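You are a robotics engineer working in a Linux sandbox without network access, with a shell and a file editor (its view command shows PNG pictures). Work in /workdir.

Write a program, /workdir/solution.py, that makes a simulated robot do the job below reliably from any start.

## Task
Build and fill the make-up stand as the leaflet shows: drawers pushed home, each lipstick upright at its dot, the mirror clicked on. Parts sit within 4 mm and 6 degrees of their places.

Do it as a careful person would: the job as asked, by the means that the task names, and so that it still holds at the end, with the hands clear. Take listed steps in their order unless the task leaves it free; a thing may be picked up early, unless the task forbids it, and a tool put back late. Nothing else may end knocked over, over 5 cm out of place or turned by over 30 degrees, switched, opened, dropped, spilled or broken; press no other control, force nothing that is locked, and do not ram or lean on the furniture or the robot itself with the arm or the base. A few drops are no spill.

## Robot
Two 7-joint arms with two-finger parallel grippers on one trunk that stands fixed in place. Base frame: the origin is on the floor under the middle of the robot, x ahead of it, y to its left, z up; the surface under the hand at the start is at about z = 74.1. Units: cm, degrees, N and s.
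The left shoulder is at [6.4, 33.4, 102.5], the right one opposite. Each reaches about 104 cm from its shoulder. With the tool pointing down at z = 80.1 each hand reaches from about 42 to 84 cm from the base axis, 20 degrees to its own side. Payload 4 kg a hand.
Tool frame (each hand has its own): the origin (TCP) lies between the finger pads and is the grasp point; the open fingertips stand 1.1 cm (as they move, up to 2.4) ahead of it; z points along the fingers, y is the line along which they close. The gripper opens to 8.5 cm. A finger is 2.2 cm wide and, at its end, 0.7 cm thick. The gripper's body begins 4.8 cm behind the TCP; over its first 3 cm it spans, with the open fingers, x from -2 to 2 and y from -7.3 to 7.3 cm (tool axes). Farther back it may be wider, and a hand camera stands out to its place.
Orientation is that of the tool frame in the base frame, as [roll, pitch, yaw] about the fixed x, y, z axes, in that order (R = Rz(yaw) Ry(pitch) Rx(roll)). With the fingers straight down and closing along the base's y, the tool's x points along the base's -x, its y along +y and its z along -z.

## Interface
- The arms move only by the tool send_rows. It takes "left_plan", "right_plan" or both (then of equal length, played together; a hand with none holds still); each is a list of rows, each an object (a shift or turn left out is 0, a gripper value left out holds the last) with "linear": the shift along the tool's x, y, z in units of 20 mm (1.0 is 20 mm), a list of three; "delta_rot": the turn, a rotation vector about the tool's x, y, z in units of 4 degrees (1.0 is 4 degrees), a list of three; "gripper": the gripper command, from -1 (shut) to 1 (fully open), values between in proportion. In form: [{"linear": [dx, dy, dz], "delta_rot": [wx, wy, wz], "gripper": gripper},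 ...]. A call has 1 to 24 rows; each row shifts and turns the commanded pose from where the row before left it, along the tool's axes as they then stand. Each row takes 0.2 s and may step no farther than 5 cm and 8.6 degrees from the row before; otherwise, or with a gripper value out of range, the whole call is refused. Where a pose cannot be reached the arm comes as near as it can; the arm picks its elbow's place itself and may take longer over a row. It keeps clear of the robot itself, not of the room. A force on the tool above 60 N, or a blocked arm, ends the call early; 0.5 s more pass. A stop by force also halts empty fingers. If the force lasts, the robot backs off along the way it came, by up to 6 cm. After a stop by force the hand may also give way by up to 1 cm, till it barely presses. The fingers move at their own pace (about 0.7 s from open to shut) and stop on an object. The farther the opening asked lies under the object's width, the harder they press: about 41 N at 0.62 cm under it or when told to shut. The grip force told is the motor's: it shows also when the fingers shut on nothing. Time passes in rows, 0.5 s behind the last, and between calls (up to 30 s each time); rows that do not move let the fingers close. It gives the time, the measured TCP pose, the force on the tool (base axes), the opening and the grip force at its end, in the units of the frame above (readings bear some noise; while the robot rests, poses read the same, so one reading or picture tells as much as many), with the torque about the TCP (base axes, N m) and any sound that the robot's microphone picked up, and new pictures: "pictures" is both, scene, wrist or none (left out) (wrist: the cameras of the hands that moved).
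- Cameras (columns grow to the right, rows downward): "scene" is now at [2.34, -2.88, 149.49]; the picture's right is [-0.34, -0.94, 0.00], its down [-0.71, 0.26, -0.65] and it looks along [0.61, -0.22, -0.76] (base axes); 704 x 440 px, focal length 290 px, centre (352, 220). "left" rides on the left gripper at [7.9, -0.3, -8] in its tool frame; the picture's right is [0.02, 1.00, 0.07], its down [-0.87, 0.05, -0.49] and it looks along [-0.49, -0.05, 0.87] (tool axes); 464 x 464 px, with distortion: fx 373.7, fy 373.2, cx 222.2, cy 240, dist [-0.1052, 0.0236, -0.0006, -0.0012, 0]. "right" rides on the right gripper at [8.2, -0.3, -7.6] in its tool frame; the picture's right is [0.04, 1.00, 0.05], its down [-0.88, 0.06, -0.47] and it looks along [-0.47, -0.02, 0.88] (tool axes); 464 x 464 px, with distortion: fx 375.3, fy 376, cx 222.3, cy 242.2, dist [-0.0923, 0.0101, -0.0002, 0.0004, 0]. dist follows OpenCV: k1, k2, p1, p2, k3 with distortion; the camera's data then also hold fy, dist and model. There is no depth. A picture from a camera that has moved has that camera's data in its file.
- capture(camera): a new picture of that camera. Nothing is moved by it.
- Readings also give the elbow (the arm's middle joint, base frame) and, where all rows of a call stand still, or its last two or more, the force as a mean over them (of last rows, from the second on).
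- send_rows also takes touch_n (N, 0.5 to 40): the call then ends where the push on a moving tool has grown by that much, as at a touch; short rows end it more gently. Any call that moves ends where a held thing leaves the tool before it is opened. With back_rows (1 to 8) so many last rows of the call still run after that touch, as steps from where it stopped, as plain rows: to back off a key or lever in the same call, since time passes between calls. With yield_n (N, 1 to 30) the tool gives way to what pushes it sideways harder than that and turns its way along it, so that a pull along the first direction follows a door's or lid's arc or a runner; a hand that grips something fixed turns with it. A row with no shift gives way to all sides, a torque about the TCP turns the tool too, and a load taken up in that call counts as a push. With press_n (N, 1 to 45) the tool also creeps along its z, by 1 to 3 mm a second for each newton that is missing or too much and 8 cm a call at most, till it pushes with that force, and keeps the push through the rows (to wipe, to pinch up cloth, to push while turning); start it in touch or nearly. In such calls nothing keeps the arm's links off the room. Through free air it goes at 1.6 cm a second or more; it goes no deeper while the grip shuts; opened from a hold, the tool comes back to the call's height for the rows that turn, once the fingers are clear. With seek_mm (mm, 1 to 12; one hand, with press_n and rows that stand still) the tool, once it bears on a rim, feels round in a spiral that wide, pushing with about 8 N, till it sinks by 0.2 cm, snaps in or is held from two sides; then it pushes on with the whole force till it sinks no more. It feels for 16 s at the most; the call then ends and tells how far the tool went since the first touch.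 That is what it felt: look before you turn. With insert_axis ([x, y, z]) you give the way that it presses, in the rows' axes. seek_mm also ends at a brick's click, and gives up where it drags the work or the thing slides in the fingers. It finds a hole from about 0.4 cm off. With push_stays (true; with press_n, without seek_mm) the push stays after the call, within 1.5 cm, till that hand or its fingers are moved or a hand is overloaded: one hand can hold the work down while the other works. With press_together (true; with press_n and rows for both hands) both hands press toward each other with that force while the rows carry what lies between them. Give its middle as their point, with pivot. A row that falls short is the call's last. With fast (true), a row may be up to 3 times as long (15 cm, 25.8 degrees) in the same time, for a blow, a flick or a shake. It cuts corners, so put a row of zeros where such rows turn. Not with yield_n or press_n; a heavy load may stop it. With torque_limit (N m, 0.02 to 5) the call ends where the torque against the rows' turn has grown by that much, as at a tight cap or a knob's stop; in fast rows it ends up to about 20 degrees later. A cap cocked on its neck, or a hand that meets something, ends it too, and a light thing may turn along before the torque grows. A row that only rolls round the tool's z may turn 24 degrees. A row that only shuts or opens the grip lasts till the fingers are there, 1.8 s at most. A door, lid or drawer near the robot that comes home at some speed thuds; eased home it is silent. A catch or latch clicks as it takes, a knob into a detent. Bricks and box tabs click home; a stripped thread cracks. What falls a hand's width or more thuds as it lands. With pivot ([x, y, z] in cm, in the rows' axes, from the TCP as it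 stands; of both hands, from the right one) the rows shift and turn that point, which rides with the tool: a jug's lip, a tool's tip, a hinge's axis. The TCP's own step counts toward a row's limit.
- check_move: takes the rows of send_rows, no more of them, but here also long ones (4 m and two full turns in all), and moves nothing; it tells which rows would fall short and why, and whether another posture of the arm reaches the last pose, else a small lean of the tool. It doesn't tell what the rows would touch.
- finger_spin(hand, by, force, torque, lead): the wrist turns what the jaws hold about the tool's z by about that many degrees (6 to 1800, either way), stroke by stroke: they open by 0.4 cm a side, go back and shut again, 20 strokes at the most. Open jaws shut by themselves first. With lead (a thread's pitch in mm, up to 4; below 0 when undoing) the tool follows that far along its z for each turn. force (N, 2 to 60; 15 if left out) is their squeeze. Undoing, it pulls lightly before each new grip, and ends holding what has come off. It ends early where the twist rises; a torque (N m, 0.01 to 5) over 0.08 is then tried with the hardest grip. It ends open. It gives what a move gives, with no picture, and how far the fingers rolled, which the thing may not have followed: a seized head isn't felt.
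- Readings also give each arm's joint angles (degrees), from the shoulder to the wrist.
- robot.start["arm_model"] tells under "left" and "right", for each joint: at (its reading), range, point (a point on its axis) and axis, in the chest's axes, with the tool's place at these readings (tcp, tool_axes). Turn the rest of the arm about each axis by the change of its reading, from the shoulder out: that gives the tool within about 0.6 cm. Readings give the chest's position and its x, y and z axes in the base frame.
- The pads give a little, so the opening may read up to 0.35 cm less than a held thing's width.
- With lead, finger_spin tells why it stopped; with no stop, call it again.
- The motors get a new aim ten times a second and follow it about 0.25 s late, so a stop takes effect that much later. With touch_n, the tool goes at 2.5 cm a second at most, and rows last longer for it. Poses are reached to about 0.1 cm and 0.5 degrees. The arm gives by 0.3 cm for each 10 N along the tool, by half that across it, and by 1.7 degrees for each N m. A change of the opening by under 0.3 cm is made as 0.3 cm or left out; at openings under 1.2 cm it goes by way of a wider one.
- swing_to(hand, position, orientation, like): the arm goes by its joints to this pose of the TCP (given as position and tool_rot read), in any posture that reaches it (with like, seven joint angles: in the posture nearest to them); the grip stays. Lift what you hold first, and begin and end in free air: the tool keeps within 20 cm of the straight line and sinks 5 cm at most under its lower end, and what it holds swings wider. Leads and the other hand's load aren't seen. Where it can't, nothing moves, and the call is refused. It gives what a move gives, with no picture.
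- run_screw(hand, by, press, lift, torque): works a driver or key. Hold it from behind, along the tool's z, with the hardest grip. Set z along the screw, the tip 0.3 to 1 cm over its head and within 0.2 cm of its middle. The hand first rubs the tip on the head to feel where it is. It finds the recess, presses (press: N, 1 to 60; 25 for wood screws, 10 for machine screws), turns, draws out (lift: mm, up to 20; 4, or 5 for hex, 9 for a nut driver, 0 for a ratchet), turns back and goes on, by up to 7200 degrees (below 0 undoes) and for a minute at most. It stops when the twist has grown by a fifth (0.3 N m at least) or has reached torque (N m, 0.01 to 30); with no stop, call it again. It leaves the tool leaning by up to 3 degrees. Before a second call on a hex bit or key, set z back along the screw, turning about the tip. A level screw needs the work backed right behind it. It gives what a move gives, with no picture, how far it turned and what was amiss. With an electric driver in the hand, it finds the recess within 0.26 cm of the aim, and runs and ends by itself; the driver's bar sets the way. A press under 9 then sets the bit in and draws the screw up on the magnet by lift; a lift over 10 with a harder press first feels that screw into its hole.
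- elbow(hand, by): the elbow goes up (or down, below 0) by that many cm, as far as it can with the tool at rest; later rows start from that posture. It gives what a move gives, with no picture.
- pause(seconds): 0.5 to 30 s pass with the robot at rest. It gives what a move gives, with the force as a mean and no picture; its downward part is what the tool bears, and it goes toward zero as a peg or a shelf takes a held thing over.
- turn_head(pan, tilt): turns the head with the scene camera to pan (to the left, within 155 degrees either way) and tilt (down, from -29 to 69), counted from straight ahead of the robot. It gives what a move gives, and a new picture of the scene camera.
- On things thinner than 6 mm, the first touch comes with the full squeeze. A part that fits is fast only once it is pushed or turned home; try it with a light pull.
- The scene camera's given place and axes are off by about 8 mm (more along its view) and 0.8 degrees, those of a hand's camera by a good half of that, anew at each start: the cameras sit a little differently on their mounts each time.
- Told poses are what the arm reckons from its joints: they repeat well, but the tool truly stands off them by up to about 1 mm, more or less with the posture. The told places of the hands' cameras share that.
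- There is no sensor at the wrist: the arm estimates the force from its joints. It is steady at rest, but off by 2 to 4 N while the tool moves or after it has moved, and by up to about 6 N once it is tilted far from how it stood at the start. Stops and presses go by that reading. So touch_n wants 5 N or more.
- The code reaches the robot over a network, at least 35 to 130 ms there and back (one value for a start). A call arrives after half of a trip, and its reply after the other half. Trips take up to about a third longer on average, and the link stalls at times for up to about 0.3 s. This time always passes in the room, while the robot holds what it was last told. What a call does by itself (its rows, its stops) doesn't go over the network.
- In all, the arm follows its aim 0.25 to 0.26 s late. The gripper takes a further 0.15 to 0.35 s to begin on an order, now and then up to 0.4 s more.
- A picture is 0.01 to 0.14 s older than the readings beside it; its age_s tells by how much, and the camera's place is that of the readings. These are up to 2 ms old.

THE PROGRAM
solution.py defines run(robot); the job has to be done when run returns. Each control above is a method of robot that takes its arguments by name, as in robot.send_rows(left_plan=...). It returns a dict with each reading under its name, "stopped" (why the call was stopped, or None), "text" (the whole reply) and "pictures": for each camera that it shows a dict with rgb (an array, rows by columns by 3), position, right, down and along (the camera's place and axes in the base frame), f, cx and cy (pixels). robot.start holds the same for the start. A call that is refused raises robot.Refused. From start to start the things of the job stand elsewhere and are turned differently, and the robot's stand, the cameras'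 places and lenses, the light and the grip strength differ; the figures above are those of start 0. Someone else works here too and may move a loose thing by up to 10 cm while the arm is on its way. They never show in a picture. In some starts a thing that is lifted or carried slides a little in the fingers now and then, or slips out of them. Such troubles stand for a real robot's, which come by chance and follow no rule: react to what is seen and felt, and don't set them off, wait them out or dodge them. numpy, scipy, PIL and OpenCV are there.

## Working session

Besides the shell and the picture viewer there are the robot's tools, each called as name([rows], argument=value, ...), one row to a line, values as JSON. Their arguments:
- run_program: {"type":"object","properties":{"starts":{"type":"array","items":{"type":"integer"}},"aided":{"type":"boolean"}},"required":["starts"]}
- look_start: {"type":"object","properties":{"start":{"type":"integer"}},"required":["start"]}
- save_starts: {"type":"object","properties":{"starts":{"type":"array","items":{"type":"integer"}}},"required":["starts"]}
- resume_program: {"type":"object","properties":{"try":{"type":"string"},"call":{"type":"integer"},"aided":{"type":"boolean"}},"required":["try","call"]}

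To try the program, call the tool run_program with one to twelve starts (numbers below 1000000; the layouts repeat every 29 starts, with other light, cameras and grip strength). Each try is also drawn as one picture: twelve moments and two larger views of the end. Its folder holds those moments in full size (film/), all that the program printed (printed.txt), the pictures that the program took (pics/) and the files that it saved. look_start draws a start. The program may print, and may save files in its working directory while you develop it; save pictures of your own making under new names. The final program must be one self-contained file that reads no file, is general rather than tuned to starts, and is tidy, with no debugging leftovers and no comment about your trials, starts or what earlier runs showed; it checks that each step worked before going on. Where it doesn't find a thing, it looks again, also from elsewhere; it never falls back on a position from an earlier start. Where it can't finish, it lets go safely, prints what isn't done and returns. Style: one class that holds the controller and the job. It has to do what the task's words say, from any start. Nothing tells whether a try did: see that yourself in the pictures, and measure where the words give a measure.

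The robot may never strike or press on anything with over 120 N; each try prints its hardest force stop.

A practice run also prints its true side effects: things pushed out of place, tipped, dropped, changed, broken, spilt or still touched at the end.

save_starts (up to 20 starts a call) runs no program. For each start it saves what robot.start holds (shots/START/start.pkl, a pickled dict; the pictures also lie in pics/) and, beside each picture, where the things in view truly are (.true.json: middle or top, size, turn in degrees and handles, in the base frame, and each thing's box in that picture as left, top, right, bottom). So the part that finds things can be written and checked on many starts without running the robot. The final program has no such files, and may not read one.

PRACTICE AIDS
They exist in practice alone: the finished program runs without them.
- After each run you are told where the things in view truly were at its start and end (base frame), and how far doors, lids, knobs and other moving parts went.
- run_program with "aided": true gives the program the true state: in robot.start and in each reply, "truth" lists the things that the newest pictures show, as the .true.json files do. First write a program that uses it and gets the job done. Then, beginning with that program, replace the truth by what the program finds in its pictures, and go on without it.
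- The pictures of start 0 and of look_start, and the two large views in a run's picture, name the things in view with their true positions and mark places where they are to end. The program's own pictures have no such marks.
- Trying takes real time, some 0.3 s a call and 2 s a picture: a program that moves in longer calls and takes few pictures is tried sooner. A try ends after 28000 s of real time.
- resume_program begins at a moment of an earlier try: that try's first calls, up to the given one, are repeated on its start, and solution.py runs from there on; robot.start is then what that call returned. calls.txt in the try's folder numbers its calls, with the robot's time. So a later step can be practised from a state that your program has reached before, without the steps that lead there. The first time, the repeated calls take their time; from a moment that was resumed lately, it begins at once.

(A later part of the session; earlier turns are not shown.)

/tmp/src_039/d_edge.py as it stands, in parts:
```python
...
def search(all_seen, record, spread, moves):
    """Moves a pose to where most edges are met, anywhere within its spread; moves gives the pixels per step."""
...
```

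```bash
cd /workdir && cat src/c_parts.py src/i_plan.py
```

```text
# ---------------------------------------------------------------- the parts
# Each part's frame lies at the middle of its foot, as the part sits in the stand: x along the stand, y to its rear.
# The sizes are nominal; the kit's true scale is measured in the pictures.

SLOTS = (-11.8, 0., 11.8)
HOLES = (-9., -5.4, -1.8, 1.8, 5.4, 9.)
CUPS = {'powder brush': (-10., 10.), 'shadow brush': (-5.6, 5.6)}
BAYS = (-5.9, 5.9)
FOOTPRINT = np.array([(-13.2, 13.2), (-7.5, 7.5)])
FORECOURT = np.array([(-11.3, 11.3), (-21.6, -7.5)])  # where the drawers are led in
ROUND = 24  # the number of ways round in which a round part is tried
DEEP_GRIP = 2.7  # how low an upright is held to slide the base by it
PANELS = ('upright', 'back panel')
SHADES = ('ruby', 'rose', 'coral', 'plum', 'cocoa', 'onyx')
SLOT_Y, GROOVE_Y, DRAWER_Y, HOLE_Y, DOT_Y, CUP_Y = .1, 6.55, .2, .1, -1.68, 5.2
BASE_TOP, TAB, STOREY, DECK_TOP, HOLE_FLOOR, HOLDER_TOP, CUP_TOP, POST_TOP, PIN = 1.4, .8, 5.8, .9, 1.3, 2.9, 3.7, 7., 1.25


def base_items():
    items = box(13.2, 7.5, (.22, BASE_TOP), 'wood') + box(12.4, 6.7, (0, .22), '', False)
    return items + rim(0, GROOVE_Y, BASE_TOP, 12.05, .335) + sum((rim(x, SLOT_Y, BASE_TOP, .44, 2.55) for x in SLOTS), [])


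def upright_items():
    items = [item for item in box(.4, 6, (TAB, TAB + STOREY), 'wood') if item[0] == 'solid' or abs(item[1][1]) > 2.5]
    return items + [item for item in box(.38, 2.48, (.05, 7.3), 'wood')
                    if item[0] == 'solid' or not TAB < item[1][2] < TAB + STOREY]


def deck_items():
    items = box(13.2, (-6.6, 7.4), (0, DECK_TOP), 'wood') + box(10.8, (-2.4, 1.8), (DECK_TOP, HOLDER_TOP), 'white')
    items += box(1.18, (CUP_Y - 1.18, CUP_Y + 1.18), (DECK_TOP, CUP_TOP), 'brass') + rim(0, CUP_Y, CUP_TOP, .64, .64)
    for x in SLOTS[::2]:
        items += rim(x, 0, DECK_TOP, .44, 2.55)
    for x in HOLES:
        items += ring((x, HOLE_Y, HOLDER_TOP), 1.) + ring((x, DOT_Y, HOLDER_TOP), .47)
    for x in sum(CUPS.values(), ()):
        items += rod(x, CUP_Y, (DECK_TOP, CUP_TOP), .9, 'brass')
    return items


def drawer_items():
    items = [item for item in box(5.35, 6, (0, 5.45), 'pink') if item[0] == 'edge'] + rim(0, 0, 5.45, 4.96, 5.61)
    for side in (-1, 1):
        items += box((4.96 * side, 5.35 * side), 6, (0, 5.45), 'pink', False)
        items += box(5.35, (5.61 * side, 6 * side), (0, 5.45), 'pink', False)
    return items + box(5.35, 6, (0, .4), 'pink', False) + box(.75, (-7.95, -6), (2.05, 4.1), 'brass')


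def lipstick_items(shade):
    items = rod(0, 0, (0, 2.55), .94, 'brass') + rod(0, 0, (2.55, 7.1), .94, shade)
    return items + ring(.05 * Z, .92) + ring(2.55 * Z, .94) + ring(7.08 * Z, .92)


def brush_items(handle, head, heights, radii):
    items = rod(0, 0, (0, 7.5), .6, handle) + rod(0, 0, (7.5, 9.5), .6, 'brass') + ring(.05 * Z, .58) + ring(7.5 * Z, .6)
    for low, high, radius in zip(heights, heights[1:], radii):
        items += rod(0, 0, (low, high), radius, head, False)
    return items


def mirror_items():
    disc = shift(z=5.65) @ turn(X, 90)
    items = [('solid', disc, np.array([4, 4, .42]), True, 'brass'), ('solid', disc, np.array([3.7, 3.7, .6]), True, '')]
    for radius, y in ((4, -.42), (4, .42), (3.7, -.6), (3.7, .6)):
        items += ring((0, y, 5.65), radius, (X, Z))
    return items + rod(0, 0, (0, 1.7), .86, 'brass') + ring(.05 * Z, .84)


def leaflet_items():
    """The board, with the wooden patches of its two boldest drawings."""
    patches = ((6.1, 18.4), (1.7, 3.5)), ((6.1, 18.4), (5.4, 7.7)), ((-5, -1), (2.4, 4))
    return box(20.9, (0, .2), (0, 29.7), '') + sum((box(xs, (-.06, 0), zs, 'wood', False) for xs, zs in patches), [])


def grips(width, closing, xs, ys, zs, cost=0., leans=range(-60, 61, 10), reach=1.):
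    """Ways to hold a part: the fingers close along an axis, lean about it and reach so far past one of the points."""
    return [Record(width=width, closing=closing, point=np.array(point, float), lean=lean, flip=flip, reach=reach,
                   cost=cost + .6 * norm(np.abs(point) - np.abs([xs[0], ys[0], zs[0]])),
                   axes=aligning(Y, closing) @ turn(Y, lean) @ FINGERS_DOWN @ turn(Z, flip))
            for point in itertools.product(xs, ys, zs) for flip in (0, 180) for lean in leans]


def low_grips(width, closing, xs, ys, zs, height, downs=(-90, 90)):
    """Grips for a fallen part, whose points lie at that height above the table; at the leans in downs the tool points down."""
    return [grip for down in downs for tilt in (0, -15, 15, -30, 30) for slope in [np.radians(abs(tilt))]
            for grip in grips(width, closing, xs, ys, zs, 8 + .15 * abs(tilt) / height, [down + tilt],
                              (.95 * height - .14 - 1.1 * np.sin(slope)) / np.cos(slope))]


def tipped(axis, *angles):
    return [turn(axis, angle) for angle in angles]


PUSHES = grips(0, X, [0], [-13], [3.5], leans=range(-30, 61, 15)) + grips(0, Y, [0], [-13], [3], 2, range(-45, 46, 15))


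def all_kinds():
    """Each kind of thing: how many ways round it looks the same, its grips, the depth of its seat, the ways in which it
    may fall, and how high it stands at first and how deep in its holder."""
    def kind(items, symmetry, holds=(), depth=0., falls=tipped(X, 25, 50, 72, 90, 108), stance=pose(), sunk=0.):
        return Record(shape=shape(items), symmetry=symmetry, stance=stance, sunk=sunk, depth=depth, falls=falls,
                      turns=np.array([turn(Z, 360 * i / symmetry) for i in range(symmetry)]),
                      grips=[grip for grip in holds if symmetry == 1 or grip.closing[2] or not grip.flip])

    raised, cup, leaning = shift(z=.38), CUP_TOP - DECK_TOP, (0, 18, 36, 54, 72, 90)
    upright = (grips(.8, X, [0], [0, -2, 2, -4.6, 4.6], [5.2, 6.2]) + grips(.8, X, [0], [0], [6.95], 4)
               + grips(.8, X, [0], [0], [DEEP_GRIP], 8) + grips(.8, X, [0], [0], [7.7], 30)
               + low_grips(STOREY, Z, [0], [-4.2, 4.2], [TAB + STOREY / 2], .4))
    panel = grips(.6, Y, [-2.5, 2.5, -5, 5, -8, 8], [0], [4.4, 5.5]) + low_grips(6.47, Z, [0, -4, 4, -8, 8], [0], [3.27], .3, [0])
    deck = (grips(4.2, Y, [0, -2.8, 2.8, -7, 7], [-.3], [2.3]) + grips(4.2, Y, [0, -2.8, 2.8, -7, 7], [-.3], [2.7], 4)
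            + grips(2.36, X, [0], [CUP_Y], [2.7, 3.1], 1, range(-65, 66, 5)))
    drawer = (grips(.39, Y, [-2.4, 2.4], [-5.8], [4]) + grips(.39, Y, [0], [5.8], [4], 3)
              + grips(.39, X, [-5.15, 5.15], [-3.5], [4], 9) + grips(1.5, X, [0], [-7.4, -7.9], [3.1], 6, range(-30, 211, 15))
              + grips(2.05, Z, [0], [-7.4], [3.08], 9, range(-90, 91, 30)))
    brush = grips(1.2, Y, [0], [0], [7, 6, 8, 4.5]) + low_grips(1.2, Y, [0], [0], [7, 3.5], .6)
    post = grips(1.2, Y, [0], [0], [5.4]) + low_grips(1.2, Y, [0], [0], [5.4, 2], .6)
    mirror = grips(1.2, Y, [0], [0], [6.7]) + low_grips(1.72, X, [0], [0], [.2], .86)
    lipstick = (grips(1.88, Y, [0], [0], [5.3]) + low_grips(1.88, Y, [0], [0], [5.3, 1.8], .94)
                + grips(1.88, Y, [0], [0], [3.5], 16, (-105, -90, -75, 75, 90, 105), .35))
    return {
        'base': kind(base_items(), 1, falls=()),
        'upright': kind(upright_items(), 2, upright, TAB, tipped(Y, *leaning), raised, 1.2),
        'back panel': kind(box(12, .3, (.03, 6.5), 'white'), 2, panel, TAB, tipped(X, *leaning), raised),
        'deck': kind(deck_items(), 1, deck, TAB, ()),
        'drawer': kind(drawer_items(), 1, drawer, falls=tipped(X, -90, -15, 15, 180) + tipped(Y, -90, -15, 15, 90)),
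        'powder brush': kind(brush_items('ebony', 'sable', (9.5, 10.6, 12.8, 13.4), (.9, 1.3, .9)),
                             ROUND, brush, cup, stance=raised, sunk=2.3),
        'shadow brush': kind(brush_items('teal', 'cream', (9.5, 11.1, 11.8), (.55, .35)), ROUND, brush, cup, stance=raised, sunk=2.3),
        'post': kind(box(.6, .6, (0, POST_TOP), 'brass') + rod(0, 0, (POST_TOP, POST_TOP + PIN), .29, 'brass'),
                     4, post, cup, stance=raised, sunk=2.3),
        'mirror': kind(mirror_items(), 2, mirror, PIN, tipped(X, 20, 45, 70, 90, 105), shift(z=.9)),
        'leaflet': kind(leaflet_items(), 1, falls=(), stance=turn(X, -30)),
        **{shade + ' lipstick': kind(lipstick_items(shade), ROUND, lipstick, HOLDER_TOP - HOLE_FLOOR) for shade in SHADES}}


def resting(body, turned):
    """The pose in which a shape, so turned, lies on the floor of its frame."""
    corners = apply(turned, body.corners)
    return shift(*-apply(turned, body.centre)[:2], -corners[..., 2].min()) @ turned


def seat_of(place):
    return place.host.part.pose @ place.seat


def fingertip(opening):
    """How far the fingertips stand ahead of the TCP."""
    return np.sqrt(5.749 ** 2 - (opening / 2 - .57) ** 2) - 3.3


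@functools.lru_cache(maxsize=None)
def hand_shape(opening, skin=False):
    gap, tip = opening / 2, fingertip(opening)
    boxes = [(2, 6.3 + gap / 4, (-9.8, -4.75)), ((-5.4, -3), 1.5, (-12.3, -8.2)),
             ((6.4, 9.9), 1.7, (-11.6, -7.6)), ((3, 8), 1.7, (-14, -10.5)), ((3.8, 7.6), 4.7, (-17, -14))]
    items = rod(0, 0, (-14, -8.5), 3.9, '', False) + rod(0, 0, (-36, -14), 4.9, '', False)
    for side in (-1, 1):
        def span(inner, outer):
            return side * inner, side * min(outer, 7.4)

        boxes += [(1.1, span(gap, gap + .7), (tip - 3.75, tip)), (.8, span(gap + .1, gap + 1.25), (tip - 4.2, tip - .65)),
                  (1.35, span(gap + .1, gap + 3), (tip - 5.8, tip - 4.2)),
                  (1.95, span(gap + .1, gap + 1.4), (tip - 5.8, tip - 4.4)),
                  (1.95, span(.7 * gap + .2, gap + 4.4), (-4.75, tip - 5.6))]
        for x, y in ((1.103, .156), (1.103, .664), (-1.088, .005)):
            items += line((x, side * (gap + y), tip - 3.4), (x, side * (gap + y), tip - .5), step=.2)
        items += line((-.7, side * gap, tip + .01), (.7, side * gap, tip + .01), step=.15)
        for x, z in ((1.06, tip - .272), (1.1, tip - 3.732)):
            items += line((x, side * (gap + .18), z), (x, side * (gap + .6), z), step=.05)
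    return shape(items + sum((box(*limits, '', False) for limits in boxes), []), skin)

    # ------------------------------------------------------------ planning grips

    def size_grips(self):
        """Gives each grip its tool pose in the part's frame, and keeps those in which only the pads touch the part."""
        for kind in self.kinds.values():
            sized = []
            for grip in kind.grips:
                width = grip.width * self.scale
                frame = pose(grip.point * self.scale) @ grip.axes @ shift(z=grip.reach - fingertip(width))
                points = apply(inverse(frame), kind.shape.skin)
                beyond = (abs(points[:, 1]) > width / 2 + .06) | (points[:, 2] < -4.2)
                if gap_to(hand_shape(round(width, 1)), pose(), points[beyond], 1) > .25:
                    sized.append(Record(**{**vars(grip), 'width': width, 'frame': frame}))
            kind.grips = sized
        for grip in PUSHES:
            frame = pose(grip.point * self.scale) @ grip.axes @ shift(z=1 - fingertip(0))
            for _ in range(6):
                frame = shift(y=gap_to(hand_shape(0.), frame, self.kinds['drawer'].shape.skin, 9)) @ frame
            self.pushes.append(Record(frame=frame, cost=grip.cost + .002 * grip.lean ** 2))

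    def hold_costs(self, hand, tools):
        tilts = np.degrees(np.arccos(np.clip(-tools[:, 2, 2], -1, 1)))
        near = (tilts < 72) & (norm(wrists(tools) - shoulder(hand), axis=1) < UPPER_ARM + FOREARM)
        costs = np.full(len(tools), np.inf)
        if near.any():
            costs[near] = self.strain(hand, tools[near]) + .002 * tilts[near] ** 2
        return costs

    def holds(self, part, hand, places, grip):
        """The ways for a hand to reach a part with one grip at any of the places, the cheapest first."""
        turns = self.kinds[part.name].turns
        poses = (np.array(places)[:, None] @ turns).reshape(-1, 4, 4)
        costs = self.hold_costs(hand, poses @ grip.frame) + grip.cost / 2
        return [Record(hand=hand, grip=grip, pose=poses[i], place=i // len(turns), turned=turns[i % len(turns)], cost=costs[i])
                for i in np.argsort(costs) if costs[i] < np.inf]

    def fit_hand(self, part, frame, grip, points, rises=(0, 2.5, 5)):
        """What it costs to have the hand on a part at a pose, and the opening to come and go with."""
        tool = frame @ grip.frame
        shut = self.clearance(hand_shape(round(grip.width, 1)), [shift(z=rise) @ tool for rise in rises], points, 1.5)
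        best = -1., None
        for play in (1.2, .7, .35, .17) if shut > .08 else ():
            opening = round(min(grip.width + 2 * play, WIDE_OPEN), 1)
            body, way_in = hand_shape(opening), [tool @ shift(z=-back) for back in (0, 1.5, 3.5, STAND_OFF)]
            around = self.clearance(body, way_in, points, 1.5)
            own = self.clearance(body, way_in, apply(frame, part.shape.skin), play)
            best = max(best, (min(around, shut, 1.3 * own), opening))
            if around > play:
                break
        return (2.5 / best[0] - 1.6 if best[0] > .08 else np.inf), best[1]

    def best_hold(self, part, holds, points, limit=np.inf, extra=lambda hold: 0.):
        """The cheapest of the holds for which there is room, if it costs less than the limit."""
        best = None
        for hold in holds:
            if hold.cost >= limit:
                break
            hold.cost += extra(hold)
            if hold.cost < limit:
                squeeze, hold.opening = self.fit_hand(part, hold.pose, hold.grip, points)
                hold.cost += squeeze
            if hold.cost < limit:
                best, limit = hold, hold.cost
        return best

    def plan_carry(self, part, places, extra=lambda hold: 0., limit=np.inf):
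        """The best way for one hand to take a part to one of the places, or None; extra adds to the cost of the last hold."""
        points, best = self.obstacles([part]), None
        pairs = [(self.holds(part, hand, [part.pose], grip), self.holds(part, hand, places, grip))
                 for hand in SIDES for grip in self.kinds[part.name].grips]
        for takes, puts in sorted(filter(all, pairs), key=lambda pair: pair[0][0].cost + pair[1][0].cost):
            take = self.best_hold(part, takes, points, limit - puts[0].cost)
            put = take and self.best_hold(part, puts, points, limit - take.cost, extra)
            if put:
                limit = take.cost + put.cost
                best = Record(part=part, take=take, put=put, meeting=None, cost=limit, failures=0)
        log_plan(best, part)  #D
        return best

    def plan_handover(self, part, places, extra=lambda hold: 0., limit=np.inf):
        """The best way to take a part with one hand and put it in one of the places with the other, or None."""
        kind, points, best = self.kinds[part.name], self.obstacles([part]), None
        takes, puts = ([hold for hand in SIDES for grip in kind.grips
                        for hold in [self.best_hold(part, self.holds(part, hand, poses, grip), points, limit - HANDOVER, more)]
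                        if hold] for poses, more in (([part.pose], lambda hold: 0.), (places, extra)))
        pairs = [(take, put) for take in takes for put in puts if take.hand != put.hand]
        for take, put in sorted(pairs, key=lambda pair: pair[0].cost + pair[1].cost):
            cost = take.cost + put.cost + HANDOVER
            for turned in kind.turns[::max(kind.symmetry // 4, 1)] if cost + 6 < limit else ():
                meeting = self.plan_meeting(part, take, put, turned, points)
                if meeting and cost + meeting.cost < limit:
                    limit = cost + meeting.cost
                    best = Record(part=part, take=take, put=put, meeting=meeting, cost=limit, failures=0)
        log_plan(best, part)  #D
        return best

    def plan_meeting(self, part, take, put, turned, points):
        """Where in the air two hands can both hold a part, as the hold of the second; None if they are in each other's way."""
        frames = {take.hand: take.grip.frame, put.hand: turned @ put.grip.frame}
        left, right = (apply(frames[hand], [(0, 0, 1), (0, 0, -6), (0, 0, -16)]) for hand in SIDES)
        if (norm(left - right, axis=1) < [2.4, 5.5, 11.5]).any():
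            return None
        giver = np.vstack([apply(frames[take.hand], hand_shape(round(take.grip.width + play, 1), True).skin) for play in (0, 1.2)])
        opening = round(min(put.grip.width + 1.4, WIDE_OPEN), 1)
        gap = min(gap_to(hand_shape(opening), frames[put.hand] @ shift(z=-back), giver, 2.5) for back in (0, 3, STAND_OFF))
        if gap < .8:
            return None
        level = aligning(left[2] - right[2], Y)
        ahead = apply(level, (left + right)[0] - (left + right)[2])
        level = turn(Y, heading([-ahead[2], ahead[0]])) @ level @ pose(-(left + right)[0] / 2)
        choices = np.array(list(itertools.product((56, 48, 64), (0, -14, 14), (20, 28, 36), (0, -25, 25), (0, -25, -50), (0, -30, 30))))
        poses = np.array([shift(x, y, self.height + z) @ turn(Z, yaw) @ turn(Y, pitch) @ turn(X, roll)
                          for x, y, z, roll, pitch, yaw in choices]) @ level
        costs = sum(self.strain(hand, poses @ frames[hand], 12) for hand in SIDES) + abs(choices - choices[0]) @ [0, .1, .3, .03, .03, .03]
        for index in np.argsort(costs)[:np.isfinite(costs).sum()]:
            bodies = [(part.shape, poses[index])] + [(hand_shape(WIDE_OPEN), poses[index] @ frames[hand]) for hand in SIDES]
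            if all(self.clearance(body, [frame], points, 4) > 3.9 for body, frame in bodies):
                return Record(hand=put.hand, grip=put.grip, offered=poses[index], turned=turned, opening=opening,
                              cost=costs[index] / 2 + 8 / gap - 3.2)
        return None
```

```bash
cd /workdir && cat src/d_edge.py; grep -n "def where" -A8 src/*.py; grep -n "def spread" -A8 src/g_see.py; grep -n "def overlaps" -A10 src/*.py; cat t_find.py sub.py
```

```text
# ---------------------------------------------------------------- fitting shapes to the edges in pictures

def told_camera(picture):
    axes = np.array([picture['right'], picture['down'], picture['along']]).T
    return pose(picture['position'], Rotation.from_matrix(axes).as_matrix())


def make_view(name, picture, mount, tools, hands):
    """A picture with all that is needed to place it; mount and error are the corrections to its told pose."""
    return Record(name=name, told=told_camera(picture), mount=mount, tools=tools, hands=hands,
                  rgb=picture['rgb'],  #D
                  error=Record(pose=pose()), centre=np.array([picture['cx'], picture['cy']]) - .5,
                  focal=np.array([picture['f'], picture.get('fy', picture['f'])]), lens=picture.get('dist', [0] * 5),
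                  smooth=cv2.GaussianBlur(picture['rgb'].astype(np.float32), (0, 0), .7), tones=None)


def camera_of(view, subject=None):
    """The camera's pose; the arm's error plays no part for what rides on the camera's own hand."""
    frame = view.told @ view.mount.pose
    return frame if subject is not None and subject.hand == view.name else frame @ view.error.pose


def placed(subject, view):
    return view.tools[subject.hand] @ subject.pose if subject.hand else subject.pose


def project(view, camera, points):
    local = (points - camera[:3, 3]) @ camera[:3, :3]
    depth = np.maximum(local[..., 2], 1e-3)
    x, y = local[..., 0] / depth, local[..., 1] / depth
    k1, k2, p1, p2, k3 = view.lens
    r = np.minimum(x * x + y * y, 1.6)
    gain = 1 + r * (k1 + r * (k2 + r * k3)) + np.clip(2 * (p1 * y + p2 * x), -.02, .02)
    return np.stack([x * gain + p2 * r, y * gain + p1 * r], -1) * view.focal + view.centre


def inside(view, pixels, border=3):
    return ((pixels > border) & (pixels < np.array(view.smooth.shape[1::-1]) - 1 - border)).all(-1)


def sample(image, pixels):
    grid = np.clip(pixels, -9, 9999).astype(np.float32)
    values = cv2.remap(image, grid.reshape(len(grid), -1, 2), None, cv2.INTER_LINEAR, borderMode=cv2.BORDER_REPLICATE)
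    return values.reshape(pixels.shape[:-1] + image.shape[2:])


def unhidden(eye, points, blockers):
    """Which points an eye sees past the blockers, given as (shape, pose, margin)."""
    seen, rays = np.ones(len(points), bool), unit(points - eye)
    for body, frame, margin in blockers:
        towards = apply(frame, body.centre) - eye
        near = seen & (towards @ towards - (rays @ towards) ** 2 < body.radius ** 2)
        if near.any():
            back = inverse(frame)
            seen[near] = ~hidden_by(body, apply(back, eye), apply(back, points[near]), margin)
    return seen


def visible(view, points, things, subject=None):
    camera = camera_of(view, subject)
    seen = inside(view, project(view, camera, points))
    if seen.any():
        blockers = [(item, -.04) for item in things] + [(hand, .12) for hand in view.hands if hand is not subject]
        seen[seen] = unhidden(camera[:3, 3], points[seen], [(item.shape, placed(item, view), m) for item, m in blockers])
    return seen


def sighting(view, subject, others):
    """The edge points of a thing that a view should show."""
    body, frame = subject.shape, placed(subject, view)
    to_eye = apply(inverse(frame), camera_of(view, subject)[:3, 3]) - body.points
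    level = to_eye * [1, 1, 0]
    lean = np.minimum(abs(body.radii) / (norm(level, axis=1) + 1e-9), 1)[:, None]
    points = (body.points + abs(body.radii)[:, None] * lean * unit(level)
              + body.radii[:, None] * np.sqrt(1 - lean ** 2) * np.cross(Z, unit(level)))
    pixels_per_cm = view.focal[0] / norm(to_eye, axis=1)
    widths = (body.faces @ unit(to_eye)[:, :, None])[..., 0].min(1) * pixels_per_cm
    crease = widths > 0
    spacing = EDGE_STEP * pixels_per_cm * norm(np.cross(body.tangents, unit(to_eye)), axis=1)
    keep = ~(crease & (widths < 3)) & (lean[:, 0] < .7) & ((points[:, 2] > subject.sunk) | (subject.sunk == 0))
    keep &= visible(view, apply(frame, points), [subject] + excluding(others, [subject]), subject)
    weights = np.where(crease, .5, 1) * np.minimum(spacing / 4, 1)
    return Record(view=view, subject=subject, points=points[keep], tangents=body.tangents[keep], weights=weights[keep])


def sightings(views, subjects, others=()):
    found = [sighting(view, subject, others) for view in views for subject in subjects]
    return [seen for seen in found if len(seen.points) > 3]


def riding(seen, carrier):
    """A sighting as a part of another thing, to which its subject is fixed."""
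    seat = inverse(carrier.pose) @ seen.subject.pose
    return Record(view=seen.view, subject=carrier, points=apply(seat, seen.points), tangents=seen.tangents @ seat[:3, :3].T,
                  weights=seen.weights)


def finger_sightings(views):
    return [sighting(view, view.hands[0], ()) for view in views]


def scan(seen, reach):
    """Samples how strong the picture's edges are across each edge point, in half pixels to either side."""
    view = seen.view
    frame, camera = placed(seen.subject, view), camera_of(view, seen.subject)
    seen.world = apply(frame, seen.points)
    pixels = project(view, camera, seen.world + .01 * np.array([0 * X, X, Y, Z])[:, None])
    seen.pixels, slopes = pixels[0], (pixels[1:] - pixels[0]) / .01
    along = unit(np.einsum('ink,ni->nk', slopes, seen.tangents @ frame[:3, :3].T))
    seen.across = along[:, ::-1] * [1, -1]
    seen.gain = np.einsum('ink,nk->ni', slopes, seen.across)
    steps = np.arange(-2 * reach - 1, 2 * reach + 2) / 2
    track = seen.pixels[:, None] + steps[:, None] * seen.across[:, None]
    colours = sum(sample(view.smooth, track + side * along[:, None]) for side in (-1.3, 0, 1.3)) / 3
    seen.contrast = cv2.GaussianBlur(norm(colours[:, 2:] - colours[:, :-2], axis=2), (5, 1), .9)


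def match(seen, tolerance):
    """Finds the offset, in pixels, from each edge point to the picture's edge that suits it best."""
    reach = int(2.5 * tolerance + 2)
    scan(seen, reach)
    before, here, after = seen.contrast[:, :-2], seen.contrast[:, 1:-1], seen.contrast[:, 2:]
    peak = (here >= before) & (here > after)
    offsets = (np.arange(1 - 2 * reach, 2 * reach) + (before - after) / np.minimum(2 * (before + after) - 4 * here, -1e-6)) / 2
    strength = peak * here ** 2 / (here ** 2 + 6. ** 2)
    best = (strength * here ** .3 * np.exp(-.5 * np.minimum((offsets / tolerance) ** 2, 50))).argmax(1)[:, None]
    seen.strength = np.take_along_axis(strength, best, 1)[:, 0]
    seen.offsets = np.take_along_axis(offsets * peak, best, 1)[:, 0]


def leverage(seen, frame):
    """Pixels that each edge point moves for a step of the given frame."""
    moments = np.cross(seen.world - frame[:3, 3], seen.gain)
    return np.c_[seen.gain @ frame[:3, :3], np.radians(moments) @ frame[:3, :3]]


def normal_equations(all_seen, free, tolerance, extra=None, extras=0):
    """Least-squares terms of the matched edges; free lists (record, spread of its six steps, expected pose)."""
    slots = {id(record): 6 * i + np.arange(6) for i, (record, _, _) in enumerate(free)}
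    prior = np.r_[np.concatenate([np.maximum(spread, 1e-4) for _, spread, _ in free]) ** -2, np.ones(extras)]
    matrix = np.diag(prior)
    vector = prior * np.r_[np.concatenate([difference(r.pose, expected) for r, _, expected in free]), np.zeros(extras)]
    for seen in all_seen:
        match(seen, tolerance)
        view, subject = seen.view, seen.subject
        by_camera = -leverage(seen, camera_of(view, subject))
        movers = [(subject, leverage(seen, placed(subject, view))), (view.mount, by_camera)]
        movers += [(view.error, by_camera)] if subject.hand != view.name else []
        blocks = [(slots[id(record)], block) for record, block in movers if id(record) in slots]
        blocks += [(6 * len(free) + np.arange(extras), extra(seen))] if extras else []
        columns, jacobian = np.concatenate([b[0] for b in blocks]), np.hstack([b[1] for b in blocks])
        weights = seen.weights * seen.strength / (1 + (seen.offsets / tolerance) ** 2) ** 2 / tolerance ** 2
        matrix[np.ix_(columns, columns)] += jacobian.T * weights @ jacobian
        vector[columns] += jacobian.T @ (weights * seen.offsets)
    return matrix, vector


def adjust(all_seen, free, tolerances=(2.5, 1.5, 1., .8, .8), extra=None, extras=0):
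    """Moves the free poses until the edges agree; returns the last step and its covariance."""
    for tolerance in tolerances:
        matrix, vector = normal_equations(all_seen, free, tolerance, extra, extras)
        step = np.linalg.solve(matrix, vector)
        for i, (record, _, _) in enumerate(free):
            record.pose = nudged(record.pose, step[6 * i:])
    return step, np.linalg.inv(matrix)


def search(all_seen, record, spread, moves):
    """Moves a pose to where most edges are met, anywhere within its spread; moves gives the pixels per step."""
    if not all_seen:
        return
    spread, rows = np.asarray(spread, float), []
    for seen in all_seen:
        scan(seen, 1)
    typical = np.concatenate([norm(moves(seen) * spread, axis=1) for seen in all_seen])
    reach, stride = int(np.clip(3 * np.percentile(typical, 90), 4, 70)), 1 + len(typical) // 350
    for seen in all_seen:
        scan(seen, reach)
        rows.append(np.c_[moves(seen), seen.weights[:, None] * seen.contrast / (seen.contrast + 15)][::stride])
    rows = np.vstack(rows).astype(np.float32)
    levers, profiles = rows[:, :6], np.pad(rows[:, 6:], ((0, 0), (1, 1)))
    starts = np.arange(len(rows)) * profiles.shape[1] + 2 * reach + 1
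    random = np.random.default_rng(0)
    best = np.zeros((1, 6))
    for width, count in ((1.1, 4000), (.35, 2000), (.15, 1500), (.06, 1000)):
        blurred = cv2.GaussianBlur(profiles, (0, 1), max(.25 * width * np.median(typical), .6), sigmaY=.01).ravel()
        steps = np.vstack([best, best[np.arange(count) % len(best)] + width * random.normal(size=(count, 6))])
        offsets = np.rint((2 * steps * spread).astype(np.float32) @ levers.T).astype(np.int32)
        scores = blurred[starts + np.clip(offsets, -2 * reach - 1, 2 * reach + 1)].sum(1)
        scores *= 1 - .004 * (steps ** 2 @ (spread > 0))
        best = steps[np.argsort(-scores)[:count // 60]]
    record.pose = nudged(record.pose, best[0] * spread)


def support(all_seen):
    """How well the pictures show the expected edges, those along each axis counting alike, and how much should be in sight."""
    met, total = np.zeros((2, 3))
    for seen in all_seen:
        match(seen, 1.)
        weights = seen.weights[:, None] * seen.tangents ** 2
        met += seen.strength * np.exp(-.5 * (seen.offsets / 1.2) ** 2) @ weights
        total += weights.sum(0)
    return np.cbrt(np.prod((met + 6 * met.sum() / max(total.sum(), 1e-9)) / (total + 6))), total.sum()


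def fit(subject, views, spread, others=(), wide=True):
    """Fits a thing's pose to the views; returns its support, the amount in sight and the pose's covariance."""
    free = [(subject, np.asarray(spread, float), subject.pose)]
    all_seen = sightings(views, [subject], others)
    if wide and all_seen:
        search(all_seen, subject, spread, lambda seen: leverage(seen, placed(subject, seen.view)))
        adjust(all_seen, free, (2.,))
        all_seen = sightings(views, [subject], others)
    _, covariance = adjust(all_seen, free, (1.5, 1., .8, .8))
    return Record(covariance=covariance, **dict(zip(('support', 'amount'), support(all_seen))))
src/f_move.py:57:    def where(self, item):
src/f_move.py-58-        return self.tool(item.hand) @ item.pose if item.hand else item.pose
src/f_move.py-59-
src/f_move.py-60-    def play(self, paths, opening=None, **options):
src/f_move.py-61-        """Leads hands through lists of poses; tells whether they were stopped as the options ask."""
src/f_move.py-62-        count, plans = max(map(len, paths.values())), {}
src/f_move.py-63-        grip = {} if opening is None else {'gripper': float(np.clip(2 * opening / WIDE_OPEN - 1, -1, 1))}
src/f_move.py-64-        for hand, path in paths.items():
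src/f_move.py-65-            path = [self.aims[hand]] + path + path[-1:] * (count - len(path))
87:    def spread(self, item, spread):
88-        """The spread of a thing's pose, without the turn that a round thing doesn't show."""
89-        return np.array(spread, float) * [1, 1, 1, 1, 1, self.kinds[item.name].symmetry != ROUND]
90-
91-    def overlaps(self, item, others):
92-        points = apply(item.pose, item.shape.skin - .15 * item.shape.normals)
93-        return any((distance_to(other.shape, apply(inverse(self.where(other)), points)) < -.1).mean() > .08 for other in others
94-                   if norm(self.where(other)[:3, 3] - item.pose[:3, 3]) < item.shape.radius + other.shape.radius)
95-
src/g_see.py:91:    def overlaps(self, item, others):
src/g_see.py-92-        points = apply(item.pose, item.shape.skin - .15 * item.shape.normals)
src/g_see.py-93-        return any((distance_to(other.shape, apply(inverse(self.where(other)), points)) < -.1).mean() > .08 for other in others
src/g_see.py-94-                   if norm(self.where(other)[:3, 3] - item.pose[:3, 3]) < item.shape.radius + other.shape.radius)
src/g_see.py-95-
src/g_see.py-96-    def likeliest(self, name, views, others, stances, near=None, height_doubt=.15, tilt_doubt=.5):
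src/g_see.py-97-        """The best match in the views for a kind of thing that is none of the others, with its score."""
src/g_see.py-98-        kind, area = self.kinds[name], self.table
src/g_see.py-99-        if near is not None:
src/g_see.py-100-            area = area * within(18, near)
src/g_see.py-101-        layer = layer_maker(views, others, self.height, self.table)
import dev
from dev import *
def at(run,call):
    """builder at a saved point with the present kinds"""
    d=pickle.load(open(f'/workdir/runs/{run}/state_{call}.pkl','rb')); p=StandBuilder.__new__(StandBuilder); p.__dict__.update(d); s=p.scale; p.kinds=all_kinds(); p.scale=1.; p.resize(s); p.robot=None; p.awkward=[]; p.pushes=[]
    p.__dict__.setdefault('bounds',ConvexHull(np.vstack([p.obstacles()]+[(shoulder(h),p.parks[h][:3,3]) for h in SIDES])[:,:2]).equations)
    for t in p.things+p.lost: t.shape=p.kinds[t.name].shape
    return p
def views(p,run,a,b): return [v for v in tape_views(p,run,b) if v.call>a]
def sub(f,a,b,n=1):
    f='/workdir/'+f if '.' in f else __import__('glob').glob(f'/workdir/src/{f}_*.py')[0]
    s=open(f).read(); assert s.count(a)==n or (n==0 and a in s),(f,s.count(a),a); open(f,'w').write(s.replace(a,b))
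def redef(f,name,text):
    """replace a function or method by name"""
    import re,glob
    f=glob.glob(f'/workdir/src/{f}_*.py')[0]; L=open(f).read().split('\n')
    i=[k for k,l in enumerate(L) if re.match(r'( {4})?def '+name+r'\(',l)]; assert len(i)==1,(name,i); i=i[0]
    ind=len(L[i])-len(L[i].lstrip()); j=i+1
    while j<len(L) and (not L[j].strip() or len(L[j])-len(L[j].lstrip())>ind): j+=1
    while not L[j-1].strip(): j-=1
    new=text.strip('\n').split('\n') if text.strip() else []
    if not new:
        while j<len(L) and not L[j].strip(): j+=1
    open(f,'w').write('\n'.join(L[:i]+new+L[j:]))
```

```bash
cd /workdir && grep -h 'measure' runs/0{36,37,38,39,40}*/log.txt | python -c "
import sys,re,numpy as np
for l in sys.stdin:
    m=re.search(r'measure ([a-z ]+) ([0-9.]+) \[([^\]]*)\]',l)
    if m and (' base ' in l or ' deck ' in l[m.end():]):
        d=np.array(m[3].split(),float)
        if abs(d[3:]).max()>6 or float(m[2])<.5: print(l[:120].strip())
" | head -70
```

```text
237 436s measure back panel 0.47 [-1.25 0.03 0.09 0.21 0.18 0] base 0.70 [-0.05 0.05 -0.04 -0.03 0.07 -0.1] [0.01 -0.02
239 438s measure back panel 0.47 [-1.56 0.03 0.09 0.22 0.41 0.01] base 0.72 [0.01 -0.01 -0.01 -0.01 0.03 0.01] [0 -0.04
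277 499s measure back panel 0.44 [0.25 0.07 -0.04 0.63 -0.26 -0.03] base 0.70 [0.06 -0.05 0.03 0.04 0.01 0.09] [-0.01 0.
279 500s measure back panel 0.44 [0.25 0.08 -0.02 0.69 -0.25 -0.03] base 0.69 [-0.01 0.03 0.01 0.03 -0.03 0.03] [0.01 0.
281 502s measure back panel 0.44 [0.26 0.08 -0.01 0.72 -0.25 -0.03] base 0.69 [0.02 0 0.01 0.03 -0.03 0.01] [0 0.03 0.07
283 503s measure back panel 0.44 [0.26 0.08 0 0.7 -0.3 -0.03] base 0.68 [0 0 0.01 0.01 0 -0.02] [0.01 0.03 0.06 -0.05 0.
322 569s measure back panel 0.46 [0.26 0.09 0 0.76 -0.12 -0.02] base 0.69 [0 -0.05 0.04 0.03 0.03 0.09] [0.02 0.02 0.07
324 571s measure back panel 0.47 [0.25 0.09 0.01 0.75 -0.21 -0.03] base 0.68 [0.01 0 0 0.04 -0.01 0.06] [0.01 0.03 0.07
326 572s measure back panel 0.47 [0.25 0.09 0.01 0.77 -0.19 -0.02] base 0.69 [0 0 0 0.02 -0.01 -0.01] [0.01 0.02 0.06 -0
328 574s measure back panel 0.47 [0.27 0.09 0.01 0.75 -0.24 -0.02] base 0.69 [0 0 0 0.03 -0.02 -0.01] [0 0.02 0.06 -0.01
593 1038s measure shadow brush 0.48 [-0.14 -0.05 -0.94 0.18 0.57 0] deck 0.72 [-0.03 0 -0.02 0.01 -0.01 0.11] [0 -0.01 0
291 582s measure deck 0.76 [-0.22 0.05 -0.99 0.39 8.16 0.3] base 0.63 [-0.04 0.04 0.01 -0.01 -0.01 -0.16] [0.03 -0.04 0
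257 547s measure deck 0.33 [0.01 0.55 -1.06 15.49 -0.61 0.01] base 0.62 [-0.04 0.09 0 -0.02 0.01 0.02] [-0.01 -0.01 0 -0
259 549s measure deck 0.34 [-0.05 0.64 -1.12 15.92 -0.61 -0.06] base 0.61 [0.02 0.04 -0.01 -0.02 0.02 -0.04] [-0.03 -0.0
261 552s measure deck 0.43 [-0.02 1.35 -2.47 20.97 -0.29 0.01] base 0.76 [-0.1 -0.08 0.01 -0.05 0.04 0.11] [-0.04 0.01 0
263 555s measure deck 0.25 [0.01 0.26 -2.83 -9.16 -0.39 -0.06] base 0.65 [0.23 0.02 -0.06 0.02 0.05 -0.21] [0 -0.1 -0.01
321 669s measure deck 0.31 [0.05 0.21 -0.38 12.38 -0.37 0.05] base 0.57 [-0.05 -0.07 0.03 0.02 -0.02 0.3] [-0.01 0 0.04
323 672s measure deck 0.35 [-0.02 0.49 -2.33 2.61 -0.46 0.03] base 0.66 [0.32 -0.06 -0.04 0.04 0.02 -0.14] [0.01 -0.14 -
325 674s measure deck 0.33 [-0.01 0.72 -1.3 16.17 0.18 0.06] base 0.63 [-0.31 0.11 0.05 -0.01 -0.02 0.23] [-0.04 0.01 0
327 677s measure deck 0.31 [0 0.48 -2.13 2.48 -0.31 0.05] base 0.64 [0.16 -0.09 0 0.03 0 -0.18] [0.01 -0.05 -0.03 0.1 0.
384 793s measure deck 0.30 [0.03 0.21 -0.43 12.39 -0.27 0.15] base 0.61 [-0.03 -0.09 0.03 -0.01 -0.01 0.13] [0.03 0 0.03
386 795s measure deck 0.31 [0.02 0.46 -2.4 1.8 -0.52 0.03] base 0.68 [0.24 -0.04 -0.06 0.01 0.04 -0.09] [0.03 -0.11 -0.0
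388 798s measure deck 0.32 [0.05 0.45 -2.49 0.9 -0.32 0.05] base 0.69 [-0.1 0.02 -0.03 0 0.02 0.06] [0.01 -0.1 0.02 0.18
390 800s measure deck 0.32 [0 0.47 -2.41 1.89 -0.18 0.09] base 0.70 [-0.03 -0.02 -0.01 -0.01 0.01 -0.01] [0.04 -0.09 0.0
473 944s measure deck 0.41 [0.02 0.31 -1.38 2.81 -0.16 0.01] base 0.69 [-0.14 -0.08 0.02 0 0.02 0.06] [0.04 -0.04 -0.01
475 946s measure deck 0.72 [0 0.85 -1.39 16.69 0 -0.02] base 0.71 [0.05 0.07 0.02 0.01 0.01 -0.05] [0.02 -0.01 -0.03 0 0
366 988s measure base 0.10 [-0.15 0.98 0 -0.34 -0.51 -1.7] [-0.01 0 0 0 -0.02 0.01]
212 422s measure base 0.17 [0.94 0.27 0.11 0.82 1.22 -0.37] [0.03 -0.02 0 0.03 0.06 -0.01]
220 485s measure deck 0.64 [-0.03 0.48 -0.96 8.3 0.29 0.04] base 0.47 [0.05 -0.02 0 -0.02 -0.01 -0.09] [-0.04 0.03 -0.14
```

```bash
cd /workdir && cat src/f_move.py
```

```text
# ---------------------------------------------------------------- the controller and the job

ATTEMPTS = 4  # at each step
WIDE_OPEN = 8.5
TALLEST = 13.  # of the parts
STAND_OFF = 7.  # from how far back the hand closes in on a part
IN_STAND = np.array([.15, .15, .15, 2, 2, 2])  # how far a pose may be off: three shifts and three turns
ARM_ERROR = np.array([.06, .06, .06, .1, .1, .1])
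HANDOVER = 22.  # what passing a part from hand to hand costs, against strained joints and tight gaps
DRAWN_OUT, ON_LEDGE, AT_MOUTH = 14.4, 13.2, 12.1  # how far from home a drawer is clear of the base, the deck and the uprights
RELEASES = (3., 5.)  # how far from home a drawer may be let go
FOUND = .43  # edge support times colour match from which a thing counts as seen
SURE = .5  # edge support from which a measurement counts
GAZES = np.array([turn(Z, bearing) @ turn(X, -90 - dip) @ turn(Z, roll)  # ways for a camera to face
                  for bearing in range(0, 360, 20) for dip in (25, 40, 57, 75) for roll in range(0, 360, 30)])


class StandBuilder:
    def __init__(self, robot):
        self.robot, self.state = robot, robot.start
        self.troubles = RuntimeError, LookupError, ValueError, robot.Refused
        self.aims = {hand: self.tool(hand) for hand in SIDES}
        self.mounts = {hand: Record(pose=pose(), told=inverse(self.tool(hand)) @ told_camera(robot.start['pictures'][hand]))
                       for hand in SIDES}
        self.parks = {hand: shift(44, 44 * side, 108) @ FINGERS_DOWN for hand, side in SIDES.items()}
        self.kinds = all_kinds()
        self.scale, self.height = 1., 74.  # of the kit and of the table; both are measured in the survey
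        self.things = []  # all that has been found
        self.stand = []  # the parts that sit in their places
        self.holders = np.zeros((0, 3))  # points on the dark rack, block and plate that the parts come in
        self.places = []
        self.pushes = []  # the poses of the shut fingers on a drawer's knob
        self.table = self.margins = None  # maps of the table top, and of how far each cell lies within its usable part
        self.bounds = np.zeros((1, 3))  # the edges of the area that the robot and the job take up
        self.awkward = []  # hands, each with a pose that it could not get to
        self.lost = []  # things that have to be found again
        self.heard, self.dots_read = '', False
        self.base = self.way = self.plan = None

    # ------------------------------------------------------------ moving

    def tool(self, hand):
        axes = Rotation.from_euler('xyz', self.state[hand + '_tool_rot'], degrees=True).as_matrix()
        return pose(self.state[hand + '_position'], axes)

    def opening(self, hand):
        return self.state[hand + '_opening']

    def joints(self, hand):
        return np.array(self.state[hand + '_joint angles'])

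    def held(self, hand):
        return [item for item in self.things if item.hand == hand]

    def where(self, item):
        return self.tool(item.hand) @ item.pose if item.hand else item.pose

    def play(self, paths, opening=None, **options):
        """Leads hands through lists of poses; tells whether they were stopped as the options ask."""
        count, plans = max(map(len, paths.values())), {}
        grip = {} if opening is None else {'gripper': float(np.clip(2 * opening / WIDE_OPEN - 1, -1, 1))}
        for hand, path in paths.items():
            path = [self.aims[hand]] + path + path[-1:] * (count - len(path))
            plans[hand + '_plan'], self.aims[hand] = rows_through(path, **grip), path[-1]
        for first in range(0, count, 24):
            self.state = self.robot.send_rows(**{key: rows[first:first + 24] for key, rows in plans.items()}, **options)
            self.heard += str(self.state.get('heard', ''))
            if self.state['stopped'] or any(apart(path[:first + 24][-1], self.tool(hand))[0] > 4 for hand, path in paths.items()):
                break
        log_play(self, paths, opening, options)  #D
        for hand in paths:
            distance, angle = apart(self.aims[hand], self.tool(hand))
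            if self.state['stopped'] or 'press_n' in options or distance > .6 or angle > 2.5:
                self.aims[hand] = self.tool(hand)
        if self.state['stopped'] and (not options or 'left the tool' in self.state['stopped']):
            raise RuntimeError(self.state['stopped'].split(';')[0])
        return bool(self.state['stopped'])

    def move(self, hand, *stops, step=2., **options):
        """Short straight moves that end at rest."""
        return self.play({hand: straight([self.aims[hand], *stops], step) + [stops[-1]]}, **options)

    def set_opening(self, hand, opening):
        self.play({hand: [self.aims[hand]] * 2}, opening)

    def obstacles(self, without=()):
        """Points on all that stands on the table; a panel in the rack leans aside for a finger, so it counts as thinner."""
        clouds = [self.holders]
        for item in excluding(self.things, without):
            give = .25 * (item.name in PANELS) * len(excluding([item], self.stand))
            clouds += [] if item.hand else [apply(item.pose, item.shape.skin - item.shape.normals * [give, give, 0])]
        return np.vstack(clouds)

    def hand_points(self, hand):
        """Points on a hand and on what it holds."""
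        return np.vstack([apply(self.tool(hand), hand_shape(round(self.opening(hand), 1), True).skin)]
                         + [apply(self.where(item), item.shape.skin) for item in self.held(hand)])

    def clearance(self, body, frames, points, enough):
        """The least distance of a shape, at any of the poses, from the points and from the table.
        Until all parts are found, they may stand anywhere on it."""
        centres = np.array([apply(frame, body.centre) for frame in frames])
        reach, floor = body.radius + enough, self.height + TALLEST * (not self.stand)
        points = points[((points > centres.min(0) - reach) & (points < centres.max(0) + reach)).all(1)]
        return min(min(gap_to(body, frame, points, enough), apply(frame, body.corners)[..., 2].min() - floor) for frame in frames)

    def room(self, hand, tool, points, enough=3.):
        """The clearance of a hand as it is now, with what it holds, at a tool pose."""
        load = [(hand_shape(round(self.opening(hand), 1)), tool)] + [(item.shape, tool @ item.pose) for item in self.held(hand)]
        return min(self.clearance(body, [frame], points, enough) for body, frame in load)

    def arm_gap(self, hand, tools):
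        """How near an arm and its load come to the other arm and its load, or to crossing it, at any of the tool poses."""
        def balls(side, poses):
            loads = [np.c_[apply(tool @ item.pose, spread_out(item.shape.corners.reshape(-1, 3), 10)), np.ones(10)]
                     for item in self.held(side) for tool in poses]
            return np.vstack([arm_balls(side, poses)] + loads)

        other = self.tool(OTHER[hand])
        return min(ball_gap(balls(hand, tools), balls(OTHER[hand], [other])), *SIDES[hand] * (wrists(tools) - wrists(other))[:, 1])

    def overreach(self, tools):
        """How far each tool pose takes hand or wrist out to where there may be a wall or, low down, somebody's things."""
        points = np.array([np.asarray(tools)[:, :3, 3], wrists(tools)])
        beyond = (points[..., :2] @ self.bounds[:, :2].T + self.bounds[:, 2]).max(2)
        return (beyond - np.interp(points[..., 2] - self.height, (22, 30), (3, 10))).max(0, initial=0)

    def strain(self, hand, tools, spare=2.):
        """A cost for each tool pose: for joints near their limits, a spinning wrist and overreach; infinite out of reach."""
        margin = ease(hand, tools)
        spin = abs(posture(hand, tools)[:, 6] - self.joints(hand)[6])
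        costs = .02 * np.maximum(28 - margin, 0) ** 2 + .02 * spin + .25 * self.overreach(tools) ** 2
        costs += sum(40 * np.exp(-norm((tools - tool) * [2, 2, 2, .1], axis=(1, 2)) ** 2) for side, tool in self.awkward if side == hand)
        return np.where((margin > spare) & (wrists(tools)[:, 0] > 18), costs, np.inf)

    def plan_travel(self, hand, goal, shunning, feasible=lambda path: True):
        """The lowest feasible way to a pose that keeps clear of everything on the table and, if shunning, of the other arm."""
        start, points, best = self.aims[hand], self.obstacles(), (30, None)
        if shunning:
            points = np.vstack([points, self.hand_points(OTHER[hand])])
        ends = [(end[:3, 3], self.room(hand, end, points)) for end in (start, goal)]
        climbs = (0, .5, 1) if self.held(hand) else (1,)  # the share of the height that is gained at once
        for back, rise, lean, climb in itertools.product((0, 9), (0, 3, 6, 10, 15, 21, 28), (0, 25), climbs):
            first, last = (drawn_in(hand, end @ shift(z=-back)) if back else end for end in (start, goal))
            level = min(max(first[2, 3], last[2, 3]) + rise, self.height + 38)
            stops = [shift(z=share * max(level - end[2, 3], 0)) @ end for end, share in ((first, climb), (last, 1))]
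            stops = [drawn_in(hand, pose(stop[:3, 3], (turn(Y, -lean) @ stop)[:3, :3])) for stop in stops]
            path = route(hand, self.joints(hand), [start, first, stops[0]], [stops[1], last, goal]) + [goal]
            fault = drawbacks = max(-ease(hand, path).min(), 0) + max(self.overreach(path).max() - self.overreach([start, goal]).max(), 0)
            if shunning:
                fault = drawbacks = drawbacks + max(min(self.arm_gap(hand, [start, goal]), 0) - self.arm_gap(hand, path), 0)
            for tool in straight([start] + path, 2.3):
                if fault < best[0]:
                    wanted = min([2.5] + [free - .4 + .1 * norm(tool[:3, 3] - end) for end, free in ends])
                    fault = max(fault, drawbacks + 20 * (wanted - self.room(hand, tool, points)))
            if fault < best[0] and feasible(path):
                best = fault, path
            if best[0] <= 2 + back:
                break
        log('travel fault', hand, best[0], *(['ease', ease(hand, best[1]).min(), posture(hand, best[1])[ease(hand, best[1]).argmin()].round(), ease(hand, best[1]).argmin(), len(best[1]), 'over', self.overreach(best[1]).max()] if best[1] else []), start, goal) if best[0] > 2 else None  #D
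        if not best[1] or ends[1][1] < .1:
            raise RuntimeError(f'there is no free way for the {hand} arm')
        return best[1]

    def cross(self, hand, goal, later, yielding):
        """Takes a hand to a pose stretch by stretch, with the elbow kept up, as the plan supposes."""
        def feasible(poses):
            rows = rows_through([self.aims[hand]] + poses[::-1 - len(poses) // 24][::-1])
            return 'fall short' not in self.robot.check_move(**{hand + '_plan': rows})['text']

        shunning, flipped = yielding or self.held(OTHER[hand]), self.joints(hand)[5] < 0
        path = self.plan_travel(hand, goal, shunning)
        if not shunning and self.arm_gap(hand, path + list(later)) < 5:
            self.park(OTHER[hand])
        if not feasible(path):
            log('TANGLED', hand, self.joints(hand), goal)  #D
            if not shunning:
                self.park(OTHER[hand])
            path = self.plan_travel(hand, goal, shunning, feasible)
        for stretch in np.array_split(np.array(path), 1 + len(path) // 12):
            laboured = self.held(hand) and norm((stretch[:, :3, 3] - shoulder(hand))[:, :2], axis=1).max() > 80
            self.move(hand, *stretch, step=1. if laboured else 4.7)
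            distance, angle = apart(self.tool(hand), stretch[-1])
            if not flipped and abs(posture(hand, stretch)[-1] - self.joints(hand))[3:].max() > 30:
                log('ELBOW', hand, self.joints(hand).round(), posture(hand, stretch)[-1].round())  #D
                self.state = self.robot.elbow(hand=hand, by=20)
            if distance > .8 or angle > 2.5 or self.joints(hand)[5] < 0 and not flipped:
                log('ASTRAY', hand, distance, angle, self.joints(hand).round(), goal)  #D
                raise RuntimeError(f'the {hand} arm did not follow its way')
        if distance > .25:
            self.aims[hand] = self.tool(hand)

    def travel(self, hand, goal, later=(), yielding=False):
        """Moves through free air; unless this arm is yielding, the other makes way for it and for the poses that come later."""
        if self.joints(hand)[5] < 0:  # a flipped wrist is bent back high above the table
            log('UNFLIP', hand, self.joints(hand).round())  #D
            self.cross(hand, tool_in_posture(hand, np.r_[0, 10, 0, 110, self.joints(hand)[4:] * [1, 0, 1] - 30 * Y]), (), yielding)
            self.play({hand: swept(hand, self.joints(hand), np.r_[self.joints(hand)[:5], 35, self.joints(hand)[6]])})
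        self.awkward.append((hand, goal))  # until the hand is there
        self.cross(hand, goal, later, yielding)
        self.awkward.pop()

    def park(self, hand):
        """Takes an arm out of the way."""
        if apart(self.tool(hand), self.parks[hand])[0] > 2:
            self.travel(hand, self.parks[hand], yielding=True)

    def park_both(self):
        hands = sorted(SIDES, key=lambda side: len(self.held(side)))
        with contextlib.suppress(RuntimeError):  # the other arm may have to go first
            self.park(hands[0])
        for hand in hands[::-1]:
            self.park(hand)
```

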